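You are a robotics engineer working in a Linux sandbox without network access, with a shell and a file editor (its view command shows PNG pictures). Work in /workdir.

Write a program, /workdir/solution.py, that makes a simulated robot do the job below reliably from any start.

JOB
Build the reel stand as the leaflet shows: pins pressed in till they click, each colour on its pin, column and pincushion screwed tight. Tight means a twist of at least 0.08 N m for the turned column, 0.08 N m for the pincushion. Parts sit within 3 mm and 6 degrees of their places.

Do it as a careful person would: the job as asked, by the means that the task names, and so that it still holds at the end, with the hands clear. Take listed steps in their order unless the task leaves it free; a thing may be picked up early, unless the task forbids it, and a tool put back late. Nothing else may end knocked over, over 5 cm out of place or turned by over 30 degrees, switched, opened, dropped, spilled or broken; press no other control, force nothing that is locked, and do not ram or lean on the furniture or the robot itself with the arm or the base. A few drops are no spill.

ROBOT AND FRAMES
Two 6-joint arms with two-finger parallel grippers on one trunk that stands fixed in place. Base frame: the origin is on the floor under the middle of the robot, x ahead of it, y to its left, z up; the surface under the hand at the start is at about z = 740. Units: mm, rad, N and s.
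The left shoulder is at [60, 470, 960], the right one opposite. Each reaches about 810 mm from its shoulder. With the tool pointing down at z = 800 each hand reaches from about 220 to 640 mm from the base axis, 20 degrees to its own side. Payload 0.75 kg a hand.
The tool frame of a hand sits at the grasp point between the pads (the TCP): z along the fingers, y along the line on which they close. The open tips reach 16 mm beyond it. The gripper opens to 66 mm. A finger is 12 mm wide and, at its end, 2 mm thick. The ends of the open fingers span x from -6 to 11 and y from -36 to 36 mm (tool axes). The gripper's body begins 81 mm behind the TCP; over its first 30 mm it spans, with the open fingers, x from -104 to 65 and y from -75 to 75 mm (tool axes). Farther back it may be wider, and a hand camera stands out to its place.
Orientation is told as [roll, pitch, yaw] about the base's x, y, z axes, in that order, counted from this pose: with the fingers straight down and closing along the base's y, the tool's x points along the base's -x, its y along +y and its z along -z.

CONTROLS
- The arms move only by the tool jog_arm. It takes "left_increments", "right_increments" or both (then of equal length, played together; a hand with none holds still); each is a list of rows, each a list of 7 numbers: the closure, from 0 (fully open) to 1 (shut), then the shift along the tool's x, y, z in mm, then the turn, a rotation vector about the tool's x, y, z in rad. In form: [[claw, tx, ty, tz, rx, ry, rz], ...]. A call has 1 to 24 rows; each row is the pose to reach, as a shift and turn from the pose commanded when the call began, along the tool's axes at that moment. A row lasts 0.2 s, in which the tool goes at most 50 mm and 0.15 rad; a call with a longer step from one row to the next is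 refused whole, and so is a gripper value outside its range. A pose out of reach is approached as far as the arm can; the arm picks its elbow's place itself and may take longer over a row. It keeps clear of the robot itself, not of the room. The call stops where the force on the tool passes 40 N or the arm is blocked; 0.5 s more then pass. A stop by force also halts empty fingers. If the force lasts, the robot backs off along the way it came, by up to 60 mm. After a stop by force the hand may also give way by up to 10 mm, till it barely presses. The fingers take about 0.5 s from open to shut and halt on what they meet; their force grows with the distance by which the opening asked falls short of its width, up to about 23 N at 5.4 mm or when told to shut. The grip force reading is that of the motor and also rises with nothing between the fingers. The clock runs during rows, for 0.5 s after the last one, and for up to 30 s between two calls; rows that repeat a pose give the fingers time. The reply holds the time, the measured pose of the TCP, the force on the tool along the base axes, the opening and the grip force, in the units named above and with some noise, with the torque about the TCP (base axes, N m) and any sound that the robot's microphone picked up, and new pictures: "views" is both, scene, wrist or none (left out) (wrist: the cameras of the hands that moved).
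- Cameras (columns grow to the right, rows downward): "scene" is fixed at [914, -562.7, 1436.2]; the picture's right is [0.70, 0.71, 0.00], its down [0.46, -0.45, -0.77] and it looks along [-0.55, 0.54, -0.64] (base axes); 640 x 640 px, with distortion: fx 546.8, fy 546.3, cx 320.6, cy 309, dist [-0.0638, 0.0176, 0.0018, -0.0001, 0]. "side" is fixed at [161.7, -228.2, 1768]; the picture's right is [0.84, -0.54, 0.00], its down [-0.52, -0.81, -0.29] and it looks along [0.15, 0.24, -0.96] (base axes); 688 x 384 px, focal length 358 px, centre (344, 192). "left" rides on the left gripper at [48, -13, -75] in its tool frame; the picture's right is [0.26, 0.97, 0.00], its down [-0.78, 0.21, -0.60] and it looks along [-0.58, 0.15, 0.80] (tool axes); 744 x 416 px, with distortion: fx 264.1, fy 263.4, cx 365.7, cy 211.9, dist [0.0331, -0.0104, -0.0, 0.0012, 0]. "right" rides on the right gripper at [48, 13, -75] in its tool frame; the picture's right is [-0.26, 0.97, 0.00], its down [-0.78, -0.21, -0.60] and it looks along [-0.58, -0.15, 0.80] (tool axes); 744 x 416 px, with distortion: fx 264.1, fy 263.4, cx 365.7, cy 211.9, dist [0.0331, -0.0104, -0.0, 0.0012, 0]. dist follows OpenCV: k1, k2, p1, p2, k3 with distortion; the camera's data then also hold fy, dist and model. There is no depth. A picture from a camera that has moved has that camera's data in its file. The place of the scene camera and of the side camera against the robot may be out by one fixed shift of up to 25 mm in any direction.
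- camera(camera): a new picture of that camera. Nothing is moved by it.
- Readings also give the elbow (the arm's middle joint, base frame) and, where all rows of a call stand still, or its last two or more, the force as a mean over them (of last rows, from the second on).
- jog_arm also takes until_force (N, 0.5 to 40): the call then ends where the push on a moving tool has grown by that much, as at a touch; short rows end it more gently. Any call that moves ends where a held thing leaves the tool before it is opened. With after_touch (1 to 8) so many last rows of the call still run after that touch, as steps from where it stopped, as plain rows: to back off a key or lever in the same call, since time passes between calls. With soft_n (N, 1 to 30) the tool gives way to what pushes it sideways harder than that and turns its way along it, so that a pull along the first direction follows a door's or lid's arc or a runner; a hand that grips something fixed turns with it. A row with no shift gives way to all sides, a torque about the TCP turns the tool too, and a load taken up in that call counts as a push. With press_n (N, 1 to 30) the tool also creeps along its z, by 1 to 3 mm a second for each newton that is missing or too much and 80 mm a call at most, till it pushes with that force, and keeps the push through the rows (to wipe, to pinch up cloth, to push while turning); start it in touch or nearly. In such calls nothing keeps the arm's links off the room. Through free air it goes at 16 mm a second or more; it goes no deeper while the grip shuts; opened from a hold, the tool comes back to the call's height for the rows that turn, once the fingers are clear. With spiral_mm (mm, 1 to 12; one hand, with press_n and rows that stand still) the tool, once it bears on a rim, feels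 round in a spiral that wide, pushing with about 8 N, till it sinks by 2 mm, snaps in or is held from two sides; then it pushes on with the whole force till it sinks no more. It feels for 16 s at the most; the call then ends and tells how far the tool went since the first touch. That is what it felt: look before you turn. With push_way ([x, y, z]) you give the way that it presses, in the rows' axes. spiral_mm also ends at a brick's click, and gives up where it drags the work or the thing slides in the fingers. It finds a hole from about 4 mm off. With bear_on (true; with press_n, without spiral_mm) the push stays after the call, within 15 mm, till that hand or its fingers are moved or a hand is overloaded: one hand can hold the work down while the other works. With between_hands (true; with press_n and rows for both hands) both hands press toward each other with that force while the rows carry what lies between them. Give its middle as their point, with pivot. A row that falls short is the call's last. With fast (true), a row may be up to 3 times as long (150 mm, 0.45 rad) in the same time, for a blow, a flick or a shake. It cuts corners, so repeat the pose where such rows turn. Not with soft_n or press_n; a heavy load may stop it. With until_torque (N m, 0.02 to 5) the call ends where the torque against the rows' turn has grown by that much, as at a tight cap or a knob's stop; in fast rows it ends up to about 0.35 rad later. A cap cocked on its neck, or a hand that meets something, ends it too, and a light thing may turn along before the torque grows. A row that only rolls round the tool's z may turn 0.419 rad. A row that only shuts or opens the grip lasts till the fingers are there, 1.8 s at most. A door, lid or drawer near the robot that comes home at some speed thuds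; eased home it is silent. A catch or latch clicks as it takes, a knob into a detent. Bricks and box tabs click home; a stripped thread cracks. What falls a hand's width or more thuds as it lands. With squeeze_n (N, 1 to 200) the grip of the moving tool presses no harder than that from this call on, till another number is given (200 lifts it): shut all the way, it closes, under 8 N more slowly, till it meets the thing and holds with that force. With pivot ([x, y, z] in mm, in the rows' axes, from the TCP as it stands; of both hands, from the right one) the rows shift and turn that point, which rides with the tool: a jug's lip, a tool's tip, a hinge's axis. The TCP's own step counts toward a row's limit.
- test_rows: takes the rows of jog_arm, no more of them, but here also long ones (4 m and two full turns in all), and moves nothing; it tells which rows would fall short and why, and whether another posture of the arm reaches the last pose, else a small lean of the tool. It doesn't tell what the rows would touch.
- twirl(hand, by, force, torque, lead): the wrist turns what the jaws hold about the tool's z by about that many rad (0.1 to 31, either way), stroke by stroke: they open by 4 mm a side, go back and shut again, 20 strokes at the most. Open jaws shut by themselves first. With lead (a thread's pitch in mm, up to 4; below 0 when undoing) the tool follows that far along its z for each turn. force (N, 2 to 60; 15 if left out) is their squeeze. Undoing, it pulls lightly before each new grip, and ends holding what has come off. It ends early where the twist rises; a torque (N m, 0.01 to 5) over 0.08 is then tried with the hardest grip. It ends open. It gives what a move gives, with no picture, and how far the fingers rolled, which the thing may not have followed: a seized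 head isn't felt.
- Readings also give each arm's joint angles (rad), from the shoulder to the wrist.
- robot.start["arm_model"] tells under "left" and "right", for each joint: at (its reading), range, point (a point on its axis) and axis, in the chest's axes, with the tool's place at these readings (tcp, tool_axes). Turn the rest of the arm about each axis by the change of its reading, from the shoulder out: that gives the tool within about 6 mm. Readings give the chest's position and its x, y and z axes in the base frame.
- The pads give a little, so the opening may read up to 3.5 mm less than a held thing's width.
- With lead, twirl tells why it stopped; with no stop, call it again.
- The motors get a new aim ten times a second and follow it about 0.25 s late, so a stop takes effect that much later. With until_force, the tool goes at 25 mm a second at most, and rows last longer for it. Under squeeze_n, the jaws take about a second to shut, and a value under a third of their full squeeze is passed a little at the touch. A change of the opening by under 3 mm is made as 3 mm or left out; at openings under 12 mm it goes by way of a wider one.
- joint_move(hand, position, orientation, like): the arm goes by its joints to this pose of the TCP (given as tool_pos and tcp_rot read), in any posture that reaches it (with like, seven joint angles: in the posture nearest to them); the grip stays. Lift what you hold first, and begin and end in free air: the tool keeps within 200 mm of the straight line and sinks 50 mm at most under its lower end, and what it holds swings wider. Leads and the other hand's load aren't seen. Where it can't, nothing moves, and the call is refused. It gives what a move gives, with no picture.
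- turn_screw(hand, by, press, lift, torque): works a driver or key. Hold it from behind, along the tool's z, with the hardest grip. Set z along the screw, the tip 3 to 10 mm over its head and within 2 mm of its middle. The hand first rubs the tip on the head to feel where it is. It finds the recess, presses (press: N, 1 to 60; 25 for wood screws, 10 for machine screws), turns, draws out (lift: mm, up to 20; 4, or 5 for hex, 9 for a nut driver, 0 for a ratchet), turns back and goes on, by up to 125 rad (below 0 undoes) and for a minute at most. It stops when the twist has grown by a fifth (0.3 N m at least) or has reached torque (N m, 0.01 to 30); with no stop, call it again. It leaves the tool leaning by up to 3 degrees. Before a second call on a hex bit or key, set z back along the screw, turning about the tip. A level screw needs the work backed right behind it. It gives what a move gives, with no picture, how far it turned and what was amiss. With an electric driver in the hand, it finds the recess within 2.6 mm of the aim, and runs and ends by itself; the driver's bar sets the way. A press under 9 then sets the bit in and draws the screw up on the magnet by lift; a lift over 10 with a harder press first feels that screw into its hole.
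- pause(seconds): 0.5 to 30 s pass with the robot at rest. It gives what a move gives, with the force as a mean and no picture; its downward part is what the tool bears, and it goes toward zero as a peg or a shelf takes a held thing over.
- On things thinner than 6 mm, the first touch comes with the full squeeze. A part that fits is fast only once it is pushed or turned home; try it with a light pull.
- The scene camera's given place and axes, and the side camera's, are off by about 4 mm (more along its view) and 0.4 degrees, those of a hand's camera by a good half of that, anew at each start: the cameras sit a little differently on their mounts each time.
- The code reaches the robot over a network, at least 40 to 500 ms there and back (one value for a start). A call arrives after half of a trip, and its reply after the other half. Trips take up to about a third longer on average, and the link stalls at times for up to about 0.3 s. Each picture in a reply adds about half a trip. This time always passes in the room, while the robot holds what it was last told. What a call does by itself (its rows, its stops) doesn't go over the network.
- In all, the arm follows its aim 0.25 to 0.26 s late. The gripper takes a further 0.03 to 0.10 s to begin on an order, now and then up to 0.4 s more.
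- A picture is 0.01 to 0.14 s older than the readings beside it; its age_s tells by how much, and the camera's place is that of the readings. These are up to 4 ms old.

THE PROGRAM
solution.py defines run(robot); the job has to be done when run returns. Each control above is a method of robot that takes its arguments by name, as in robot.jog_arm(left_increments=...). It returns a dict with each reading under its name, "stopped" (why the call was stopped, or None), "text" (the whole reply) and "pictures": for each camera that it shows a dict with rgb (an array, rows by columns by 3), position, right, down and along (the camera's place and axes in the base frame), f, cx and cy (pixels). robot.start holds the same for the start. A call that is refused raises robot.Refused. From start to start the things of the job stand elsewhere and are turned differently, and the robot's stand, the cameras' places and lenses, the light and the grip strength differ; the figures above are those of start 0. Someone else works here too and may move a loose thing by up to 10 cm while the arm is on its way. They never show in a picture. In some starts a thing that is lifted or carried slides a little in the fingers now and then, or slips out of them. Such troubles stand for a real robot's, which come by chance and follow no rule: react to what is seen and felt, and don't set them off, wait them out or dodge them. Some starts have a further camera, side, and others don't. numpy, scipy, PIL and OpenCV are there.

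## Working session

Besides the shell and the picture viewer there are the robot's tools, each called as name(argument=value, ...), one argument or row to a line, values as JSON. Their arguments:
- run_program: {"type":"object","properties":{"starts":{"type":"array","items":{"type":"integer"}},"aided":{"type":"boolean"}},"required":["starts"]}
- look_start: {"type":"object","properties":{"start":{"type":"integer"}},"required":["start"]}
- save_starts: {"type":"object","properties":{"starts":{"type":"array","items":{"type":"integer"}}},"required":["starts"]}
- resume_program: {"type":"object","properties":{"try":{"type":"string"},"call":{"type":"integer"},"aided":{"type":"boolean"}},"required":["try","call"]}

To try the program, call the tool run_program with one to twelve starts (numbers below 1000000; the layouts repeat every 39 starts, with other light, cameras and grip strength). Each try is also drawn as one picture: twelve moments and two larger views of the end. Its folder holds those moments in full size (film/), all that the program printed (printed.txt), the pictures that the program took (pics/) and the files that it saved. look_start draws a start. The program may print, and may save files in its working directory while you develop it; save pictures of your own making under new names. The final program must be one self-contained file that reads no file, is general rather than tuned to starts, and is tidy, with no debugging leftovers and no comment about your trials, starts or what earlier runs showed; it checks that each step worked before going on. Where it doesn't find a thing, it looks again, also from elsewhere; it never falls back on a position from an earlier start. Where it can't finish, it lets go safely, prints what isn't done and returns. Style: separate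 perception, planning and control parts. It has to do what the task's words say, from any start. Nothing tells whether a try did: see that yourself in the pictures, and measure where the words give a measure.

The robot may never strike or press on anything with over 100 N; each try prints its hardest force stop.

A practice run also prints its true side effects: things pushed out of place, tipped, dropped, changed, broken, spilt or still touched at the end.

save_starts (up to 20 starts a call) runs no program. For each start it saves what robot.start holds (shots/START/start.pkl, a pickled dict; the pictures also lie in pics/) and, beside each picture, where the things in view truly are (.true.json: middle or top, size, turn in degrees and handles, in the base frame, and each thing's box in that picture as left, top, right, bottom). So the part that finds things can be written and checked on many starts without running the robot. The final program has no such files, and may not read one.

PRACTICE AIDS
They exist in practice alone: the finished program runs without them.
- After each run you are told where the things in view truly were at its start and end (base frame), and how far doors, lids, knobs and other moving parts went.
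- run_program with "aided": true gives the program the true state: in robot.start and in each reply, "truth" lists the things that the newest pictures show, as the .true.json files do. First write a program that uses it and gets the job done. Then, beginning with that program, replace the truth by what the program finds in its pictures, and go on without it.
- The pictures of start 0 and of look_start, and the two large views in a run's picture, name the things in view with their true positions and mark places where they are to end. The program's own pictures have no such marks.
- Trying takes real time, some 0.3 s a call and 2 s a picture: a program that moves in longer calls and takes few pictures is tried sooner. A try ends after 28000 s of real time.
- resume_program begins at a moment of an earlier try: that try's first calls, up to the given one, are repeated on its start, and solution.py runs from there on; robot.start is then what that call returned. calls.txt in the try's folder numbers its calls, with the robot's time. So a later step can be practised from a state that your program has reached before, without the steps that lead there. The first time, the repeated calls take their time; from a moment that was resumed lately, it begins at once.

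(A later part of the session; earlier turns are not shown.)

```bash
cd /workdir; ls; ls src dev runs; cat src/a_basics.py
```

```text
dev
pics
runs
shots
solution.py
src
start0
tools_m.py
v
dev:
ba.pkl
ba.py
c1.py
data.py
e1.py
e2.py
f1.py
f2.py
f3.py
f4.py
f5.py
finger.pkl
fric.py
geo.py
k1.py
kerr.pkl
kerr.py
kerr2.pkl
kerr2.py
lib0.py
lib1.py
mat.npy
p1.py
t1.py
t2.py
ve.py

runs:
003_start3
004_start0
005_start0
006_start1
006_start13
006_start4
006_start8
007_start12
007_start22
007_start29
007_start3
007_start38
007_start5
008_start1
008_start4
009_start1
009_start4

src:
a_basics.py
b_models.py
c_perception.py
"""Builds the reel stand with two arms.

The parts of the program: models (shapes of the parts, the hand and the arm), perception (fits the
models to pictures), planning (grips, routes and paths), control (moves the arms) and the job.

Lengths are in mm. Poses are 4x4 matrices in the board frame: its origin lies on the mat under the
middle of the stand's base, x points away from the robot, y to the robot's left and z up.
"""
import itertools
from collections import namedtuple

import cv2
import numpy as np
from scipy.spatial import ConvexHull
from scipy.spatial.transform import Rotation

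cv2.setNumThreads(1)
UP = np.array([0., 0., 1.])
EYE = np.eye(3)


class Trouble(Exception):
    """A step did not work out."""


def rot(vector):
    return cv2.Rodrigues(np.asarray(vector, float))[0]


def rotvec(R):
    return Rotation.from_matrix(R).as_rotvec()


def norm(v):
    return np.linalg.norm(v, axis=-1)


def unit(v):
    return v / np.maximum(norm(v), 1e-12)[..., None]


def skew(v):
    return np.cross(EYE, v)


def pose(R=EYE, p=(0, 0, 0)):
    T = np.eye(4)
    T[:3, :3], T[:3, 3] = R, p
    return T


def shift(x=0., y=0., z=0.):
    return pose(p=(x, y, z))


def spin(angle):
    return pose(rot(UP * angle))


def inv(T):
    return pose(T[:3, :3].T, -T[:3, :3].T @ T[:3, 3])


def carry(T, points):
    return np.asarray(points, float) @ T[:3, :3].T + T[:3, 3]


def nudge(T, twist):
    """T shifted by twist[:3] and turned about its own origin by twist[3:]."""
    return pose(rot(twist[3:]) @ T[:3, :3], T[:3, 3] + twist[:3])


def twist_between(start, end):
    return np.r_[end[:3, 3] - start[:3, 3], rotvec(end[:3, :3] @ start[:3, :3].T)]


def swing(a, b):
    """The least rotation that takes the unit vector a to b."""
    axis = np.cross(a, b)
    return rot(unit(axis) * np.arctan2(norm(axis), a @ b))


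def angle_between(a, b):
    return float(np.arctan2(norm(np.cross(a, b)), a @ b))


def wrap(angle):
    return (angle + np.pi) % (2 * np.pi) - np.pi


def spread(shifts, turns, axes=EYE, pivot=(0, 0, 0)):
    """Covariance of a twist, from its deviations along and about the axes through a pivot."""
    A = np.block([[axes, skew(np.asarray(pivot, float)) @ axes], [np.zeros((3, 3)), axes]])
    A = A * np.r_[np.broadcast_to(shifts, 3), np.broadcast_to(turns, 3)]
    return A @ A.T
```

```bash
cd /workdir; cat src/b_models.py
```

```text
# ======================================================================================= MODELS

COLOURS = dict(
    mat=(100, 120, 150), table=(139, 121, 101), room=(130, 130, 135), oak=(119, 88, 70),
    walnut=(84, 63, 54), beech=(135, 116, 92), brass=(145, 120, 54), dark=(29, 16, 10),
    velvet=(90, 46, 65), red=(133, 47, 59), yellow=(162, 142, 66), green=(81, 130, 94),
    blue=(72, 110, 184), pink=(172, 95, 135), purple=(110, 85, 160), orange=(156, 99, 61),
    ceiling=(185, 188, 196), mirror=(-1, -1, -1))


class Lathe:
    """A turned solid. The profile lists (radius, height, colour up to the next point)."""

    def __init__(self, profile, at=(0, 0)):
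        self.profile = np.array([point[:2] for point in profile], float)
        self.colours = np.array([COLOURS[point[2]] for point in profile[:-1]], float)
        self.at = np.array([*at, 0.])
        middle = (self.profile[:, 1].min() + self.profile[:, 1].max()) / 2
        self.centre = self.at + UP * middle
        self.radius = norm(self.profile - [0, middle]).max()
        self.steps = np.diff(self.profile, axis=0)
        self.normals = unit(self.steps[:, ::-1] * [1, -1])

    def cast(self, eye, rays):
        """Distance, normal and colour where each ray first meets the solid."""
        eye = eye - self.at
        (r, z), (dr, dz) = self.profile[:-1].T, self.steps.T
        flat = np.abs(dz) < 1e-6
        slope = dr / np.where(flat, 1, dz)
        r_eye, rise = r + slope * (eye[2] - z), rays[:, 2:]
        a = (rays[:, :2] ** 2).sum(1)[:, None] - (slope * rise) ** 2
        b = (rays[:, :2] @ eye[:2])[:, None] - r_eye * slope * rise
        c = eye[:2] @ eye[:2] - r_eye ** 2
        with np.errstate(invalid='ignore', divide='ignore'):
            far = np.where(flat, (z - eye[2]) / rise, (-b - np.sign(dz) * np.sqrt(b * b - a * c)) / a)
            r_hit = np.hypot(eye[0] + far * rays[:, :1], eye[1] + far * rays[:, 1:2])
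            share = np.where(flat, (r_hit - r) / dr, (eye[2] + far * rise - z) / dz)
            far = np.where((share >= 0) & (share <= 1) & (far > 0), far, np.inf)
        first, far = far.argmin(1), far.min(1)
        outward = unit(eye[:2] + np.minimum(far, 1e6)[:, None] * rays[:, :2])
        return far, np.c_[outward * self.normals[first, :1], self.normals[first, 1]], self.colours[first]

    def edges(self, eye, pitch):
        """Points and tangents along the rims and the outline, about pitch radians apart."""
        pitch *= max(norm(eye - self.centre), 40)
        eye = eye - self.at
        points, tangents = [], []
        for r, z in self.profile[self.profile[:, 0] > 0]:
            n = int(np.clip(2 * np.pi * r / pitch, 10, 90))
            a = (np.arange(n) + .5) * 2 * np.pi / n
            points.append(np.c_[r * np.cos(a), r * np.sin(a), np.full(n, z)])
            tangents.append(np.c_[-np.sin(a), np.cos(a), np.zeros(n)])
        for (r, z), (dr, dz), (nr, nz) in zip(self.profile, self.steps, self.normals):
            n = int(np.hypot(dr, dz) / pitch + .5)
            grazing = (r - (eye[2] - z) * nz / max(nr, .1)) / (norm(eye[:2]) + 1e-9)
            if nr > .1 and n and abs(grazing) < 1:
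                share = (np.arange(n) + .5) / n
                for a in np.arctan2(eye[1], eye[0]) + np.arccos(grazing) * np.array([1, -1]):
                    points.append(np.c_[np.outer(r + share * dr, [np.cos(a), np.sin(a)]), z + share * dz])
                    tangents.append(np.tile([dr * np.cos(a), dr * np.sin(a), dz], (n, 1)))
        return np.vstack(points) + self.at, unit(np.vstack(tangents))

    def skin(self):
        """Points all over the surface."""
        rings = []
        for start, step in zip(self.profile, self.steps):
            for r, z in start + np.outer(np.arange(0, 1, 1 / np.ceil(norm(step) / 7)), step):
                a = np.linspace(0, 2 * np.pi, int(r) + 3, endpoint=False)
                rings.append(np.c_[r * np.cos(a), r * np.sin(a), np.full(len(a), z)])
        return np.vstack(rings) + self.at


class Hull:
    """A convex solid, given by its corners. A vague one shows no edges to rely on."""

    def __init__(self, corners, colour='dark', vague=False):
        self.corners, self.colour, self.vague = np.array(corners, float), COLOURS[colour], vague
        hull = ConvexHull(self.corners)
        self.planes = np.unique(hull.equations.round(6), axis=0)
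        self.centre = (self.corners.min(0) + self.corners.max(0)) / 2
        self.radius = norm(self.corners - self.centre).max()
        self.lines = [self.corners[np.delete(face, k)] for i, face in enumerate(hull.simplices)
                      for k, j in enumerate(hull.neighbors[i])
                      if j > i and hull.equations[i, :3] @ hull.equations[j, :3] < .999]

    def cast(self, eye, rays):
        rate = rays @ self.planes[:, :3].T
        with np.errstate(invalid='ignore', divide='ignore'):
            crossing = -(self.planes[:, :3] @ eye + self.planes[:, 3]) / rate
        enter, leave = np.where(rate < 0, crossing, -np.inf), np.where(rate >= 0, crossing, np.inf).min(1)
        far = np.where((enter.max(1) > 0) & (enter.max(1) < leave), enter.max(1), np.inf)
        return far, self.planes[enter.argmax(1), :3], np.tile(np.array(self.colour, float), (len(rays), 1))

    def edges(self, eye, pitch):
        points, tangents = [np.zeros((0, 3))], [np.zeros((0, 3))]
        for a, b in [] if self.vague else self.lines:
            way = unit(b - a)
            foot = (eye - a) @ way
            off = max(norm(eye - a - foot * way), 40)
            first, last = np.arctan(-foot / off), np.arctan((norm(b - a) - foot) / off)
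            n = int((last - first) / pitch + .5)
            along = foot + off * np.tan(first + (last - first) * (np.arange(n) + .5) / max(n, 1))
            points.append(a + along[:, None] * way)
            tangents.append(np.tile(way, (n, 1)))
        return np.vstack(points), np.vstack(tangents)

    def skin(self):
        """Points all over the top, if it stands above the mat."""
        low, high = self.corners.min(0), self.corners.max(0)
        if high[2] <= 0:
            return np.zeros((0, 3))
        xs, ys = (np.linspace(low[k], high[k], int((high[k] - low[k]) / 8) + 2) for k in (0, 1))
        return np.array([(x, y, high[2]) for x in xs for y in ys])

    def distance(self, points):
        """No more than each point's distance from the solid; below zero inside."""
        return (points @ self.planes[:, :3].T + self.planes[:, 3]).max(-1)


def box(xs, ys, zs, colour='dark', vague=False):
    return Hull(list(itertools.product(xs, ys, zs)), colour, vague)


class Body:
    """A rigid thing: its solids, its pose T (None while not known) and that pose's covariance."""

    def __init__(self, name, solids, T=None):
        self.name, self.solids, self.T, self.cov = name, solids, T, None
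        self.skin = np.vstack([solid.skin() for solid in solids])


class Part(Body):
    """A round part. Its origin is the middle of its underside and z is its axis.

    The pads take it at grip_height, where it is grip_width across. A two-way part may go either
    end up; a keyed one has to end at one turn about its axis.
    """

    def __init__(self, name, solids, grip_height, grip_width, two_way=False, keyed=False):
        super().__init__(name, solids)
        self.radius, self.height = solids[0].profile.max(0)
        self.grip_height, self.grip_width, self.two_way, self.keyed = grip_height, grip_width, two_way, keyed

    @property
    def middle(self):
        return carry(self.T, UP * self.height / 2)

    def flipped(self, T):
        return T @ pose(np.diag([-1., 1., -1.]), UP * self.height)


TABLE_TOP = 740.                        # in the robot's base frame
MAT_X, MAT_Y, MAT_THICKNESS = (-205, 115), (-380, 380), 6.
BASE_TOP, BOSS_TOP, STUD_TOP, HOLDER_TOP = 15.4, 25.2, 28.4, 12.1
SHOULDER_OF_COLUMN, TIER_TOP, PEG_CIRCLE, HUB_TOP = 75.9, 4.7, 36.9, 37.6
BRASS_PEG_TOP, WOODEN_PEG_TOP = 25.2, 17.1
HOLDERS = [(50, 150 + 55 * k) for k in range(4)]
COLUMN_STAND = (55, -140)
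EASEL = Hull([(x, y, z) for y in (-235, 235) for x, z in ((135, -6), (225, 300), (400, -6), (400, 300))])

# The leaflet's plan, as signs of x and y from the middle of the stand.
LARGE_REELS = dict(red=(-1, 1), yellow=(-1, -1), green=(1, 1), blue=(1, -1))
SMALL_REELS = dict(pink=(-1, 1), purple=(-1, -1), orange=(1, -1))
THIMBLE_CORNER = (1, 1)


def socket_at(corner):
    return np.array(corner) * 45.


def peg_at(corner):
    return np.array(corner) * PEG_CIRCLE / np.sqrt(2)


def floor_at(points, border=0.):
    """Height of the mat or the table under the points."""
    x, y = points[..., 0], points[..., 1]
    on_mat = (x > MAT_X[0] - border) & (x < MAT_X[1] + border) & (np.abs(y) < MAT_Y[1] + border)
    return np.where(on_mat, 0., -MAT_THICKNESS)


def make_board():
    solids = [box(MAT_X, MAT_Y, (-MAT_THICKNESS, 0), 'mat'),
              box((-250, 520), (-900, 900), (-40, -MAT_THICKNESS), 'table', vague=True)]
    for a, b in LARGE_REELS.values():
        solids += [box((a * 71.3, a * 77.9), (b * 57, b * 77.9), (0, 5.8), 'beech'),
                   box((a * 57, a * 71.3), (b * 71.3, b * 77.9), (0, 5.8), 'beech')]
    holder = [(9.9, 0, 'beech'), (9.9, HOLDER_TOP, 'beech'), (3.4, HOLDER_TOP, 'dark'), (3.4, .1, 'dark'), (0, .1)]
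    return Body('board', solids + [Lathe(holder, at) for at in HOLDERS], pose())


def make_base():
    slab = [(a * r, b * r, z) for a, b in LARGE_REELS.values()
            for r, z in ((70, 0), (70, BASE_TOP - 1.2), (68.8, BASE_TOP))]
    stud = [(2.4, BASE_TOP, 'brass'), (2.4, STUD_TOP - .7, 'brass'), (1.7, STUD_TOP, 'brass'), (0, STUD_TOP)]
    boss = [(12.4, BASE_TOP, 'walnut'), (12.4, BOSS_TOP - .4, 'walnut'), (12, BOSS_TOP, 'walnut'),
            (3.26, BOSS_TOP, 'dark'), (3.26, 16, 'dark'), (0, 16)]
    plate = box((-64, -52), (-22.3, 22.3), (BASE_TOP - 1, BASE_TOP + .05), 'brass')
    bosses = [Lathe(boss, socket_at(corner)) for corner in LARGE_REELS.values()]
    return Body('base', [Hull(slab, 'oak'), plate, Lathe(stud)] + bosses, pose())


def make_pin(name):
    profile = [(0, 0, 'brass'), (1.5, 0, 'brass'), (3, 3.1, 'brass'), (3, 53.9, 'brass'), (1.5, 57, 'brass'), (0, 57)]
    return Part(name, [Lathe(profile)], 45, 6, two_way=True)


def make_reel(colour):
    r, h, thread, label_out, label_in, bore, grip = ((17, 42, 15.7, 14.95, 4.96, 3.5, 31) if colour in LARGE_REELS
                                                     else (11.5, 28, 10.2, 9.4, 4.4, 3, 19))
    profile = [(bore, 0, 'beech'), (label_in, 0, colour), (label_out, 0, 'beech'), (r, 0, 'beech'),
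               (r, 3.3, 'beech'), (thread, 3.3, colour), (thread, h - 3.3, 'beech'), (r, h - 3.3, 'beech'),
               (r, h, 'beech'), (label_out, h, colour), (label_in, h, 'beech'), (bore, h, 'dark'), (bore, 0)]
    return Part(colour + ' reel', [Lathe(profile)], grip, 2 * r, two_way=True)


def make_column():
    wood = [(0, 0), (13.7, 0), (13.7, 2.8), (8.8, 19.8), (12.2, 30.2), (12.2, 57.9), (9.1, 64.9), (12.8, 71.7),
            (12.8, SHOULDER_OF_COLUMN)]
    rod = [(2.85, SHOULDER_OF_COLUMN, 'brass'), (2.85, 122, 'brass'), (1.85, 123, 'brass'), (0, 123)]
    return Part('column', [Lathe([(*point, 'walnut') for point in wood] + rod)], 52, 24.5)


def make_tier():
    disc = [(0, 0, 'oak'), (51.9, 0, 'oak'), (51.9, TIER_TOP, 'oak'), (11.1, TIER_TOP, 'oak'),
            (11.1, HUB_TOP, 'oak'), (3.3, HUB_TOP, 'dark'), (3.3, 1, 'dark'), (0, 1)]
    brass = [(2.1, TIER_TOP, 'brass'), (2.1, BRASS_PEG_TOP - 1, 'brass'), (1.1, BRASS_PEG_TOP, 'brass'),
             (0, BRASS_PEG_TOP)]
    wooden = [(5.8, TIER_TOP, 'beech'), (5.8, WOODEN_PEG_TOP - .7, 'beech'), (5.1, WOODEN_PEG_TOP, 'beech'),
              (0, WOODEN_PEG_TOP)]
    pegs = [Lathe(brass, peg_at(corner)) for corner in SMALL_REELS.values()] + [Lathe(wooden, peg_at(THIMBLE_CORNER))]
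    return Part('upper tier', [Lathe(disc)] + pegs, 26, 22.2, keyed=True)


def make_thimble():
    profile = [(0, 3, 'dark'), (7.3, 3, 'dark'), (7.3, 0, 'mirror'), (9, 0, 'mirror'), (9, 1.6, 'mirror'),
               (8.2, 2.6, 'mirror'), (6.3, 20, 'mirror'), (0, 22)]
    return Part('thimble', [Lathe(profile)], 14, 15)


def make_cushion():
    profile = [(0, 0, 'walnut'), (10.5, 0, 'walnut'), (10.5, 12, 'walnut'), (23.7, 12, 'walnut'),
               (23.7, 22.4, 'walnut'), (20.9, 22.4, 'velvet'), (22.2, 27, 'velvet'), (18.2, 34.7, 'velvet'),
               (11, 38.5, 'velvet'), (0, 40)]
    return Part('pincushion', [Lathe(profile)], 19.5, 47.4)


# The hand, in the tool frame. A finger's y counts from half the opening.
FULL_OPENING = 66.
PAD = np.array([4., 0., 10.])
DOWN = np.diag([-1., 1., -1.])
FINGER_TIP = [(-1.3, 0, 15.8), (10.5, 0, 16.2), (-1.3, 2.3, 15.5), (8.7, 2.4, 15.5),
              (-24.3, 6.4, -48.4), (-24.3, 27, -46), (21, 27, -46), (22, 6.4, -48)]
FINGER_KNUCKLE = [(16.3 + 11 * np.cos(a), y, -49.5 + 11 * np.sin(a))
                  for a in np.arange(12) * np.pi / 6 for y in (7, 27)]
FINGER_ROOT = list(itertools.product((-26, 18.3), (7, 28), (-81, -47.5)))
FINGER_LINES = np.array([[(9.48, 4.22, 11.29), (15.26, 16.59, -17.33)],
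                         [(-2.66, .37, 11.95), (-23.19, 6.04, -45.2)],
                         [(7.33, .1, 16.22), (.95, -.04, 15.95)]])
FINGER = Hull(FINGER_TIP), Hull(FINGER_ROOT + list(itertools.product((28,), (7, 28), (-58, -40))))
PALM = (box((-104, 65), (-75, 75), (-111, -81)), box((30, 65), (-35, 35), (-81, -68)),
        Hull(list(itertools.product((-110, 70), (-75, 75), (-111,))) +
             list(itertools.product((-40, 40), (-45, 45), (-235,)))))


def camera_mount(side):
    """The hand camera's nominal pose in the tool frame; side is 1 on the right and -1 on the left."""
    axes = [[-.2561 * side, -.7758, -.5767], [.9667, -.2055 * side, -.1528 * side], [0, -.5966, .8026]]
    return pose(Rotation.from_matrix(axes).as_matrix(), (47.72, 12.63 * side, -75.15))


# The arm, from its shoulder: waist, shoulder, elbow, forearm roll, wrist pitch and wrist roll.
UPPER_ARM, FOREARM, HAND_LENGTH = np.array([59.55, 0, 300]), 300., 199.7
ELBOW_STRAIGHT = np.arctan2(UPPER_ARM[0], UPPER_ARM[2])
FLANGE_TO_TOOL = np.array([[0, 0, 1.], [0, 1, 0], [-1, 0, 0]])


def forward(q):
    """The tool's pose from the shoulder, and the joints' axes and points on them."""
    waist = rot((0, 0, q[0]))
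    elbow = waist @ rot((0, q[1], 0)) @ UPPER_ARM
    forearm = waist @ rot((0, q[1] + q[2] - np.pi / 2, 0))
    wrist = elbow + FOREARM * forearm[:, 0]
    hand = forearm @ rot((q[3], 0, 0)) @ rot((0, q[4], 0))
    axes = np.array([UP, waist[:, 1], waist[:, 1], forearm[:, 0], hand[:, 1], hand[:, 0]])
    points = np.array([np.zeros(3), np.zeros(3), elbow, wrist, wrist, wrist])
    return pose(hand @ rot((q[5], 0, 0)) @ FLANGE_TO_TOOL, wrist + HAND_LENGTH * hand[:, 0]), axes, points


def inverse(T):
    """The joints that put the tool at T (one pose or a stack); not numbers where it is out of reach."""
    wrist = T[..., :3, 3] - HAND_LENGTH * T[..., :3, 2]
    upper = norm(UPPER_ARM)
    with np.errstate(invalid='ignore'):
        bend = np.arccos((norm(wrist) ** 2 - upper ** 2 - FOREARM ** 2) / (2 * upper * FOREARM))
    waist = np.arctan2(wrist[..., 1], wrist[..., 0])
    lean = (np.arctan2(norm(wrist[..., :2]), wrist[..., 2]) -
            np.arctan2(FOREARM * np.sin(bend), upper + FOREARM * np.cos(bend)))
    c, s, cw, sw = np.sin(lean + bend), -np.cos(lean + bend), np.cos(waist), np.sin(waist)
    forearm = np.stack([np.stack([cw * c, sw * c, -s], -1), np.stack([-sw, cw, 0 * cw], -1),
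                        np.stack([cw * s, sw * s, c], -1)], -2)
    M = forearm @ T[..., :3, :3] @ FLANGE_TO_TOOL.T
    return np.stack([waist, lean - ELBOW_STRAIGHT, bend + ELBOW_STRAIGHT, np.arctan2(M[..., 1, 0], -M[..., 2, 0]),
                     np.arccos(np.clip(M[..., 0, 0], -1, 1)), np.arctan2(M[..., 0, 1], M[..., 0, 2])], -1)
```

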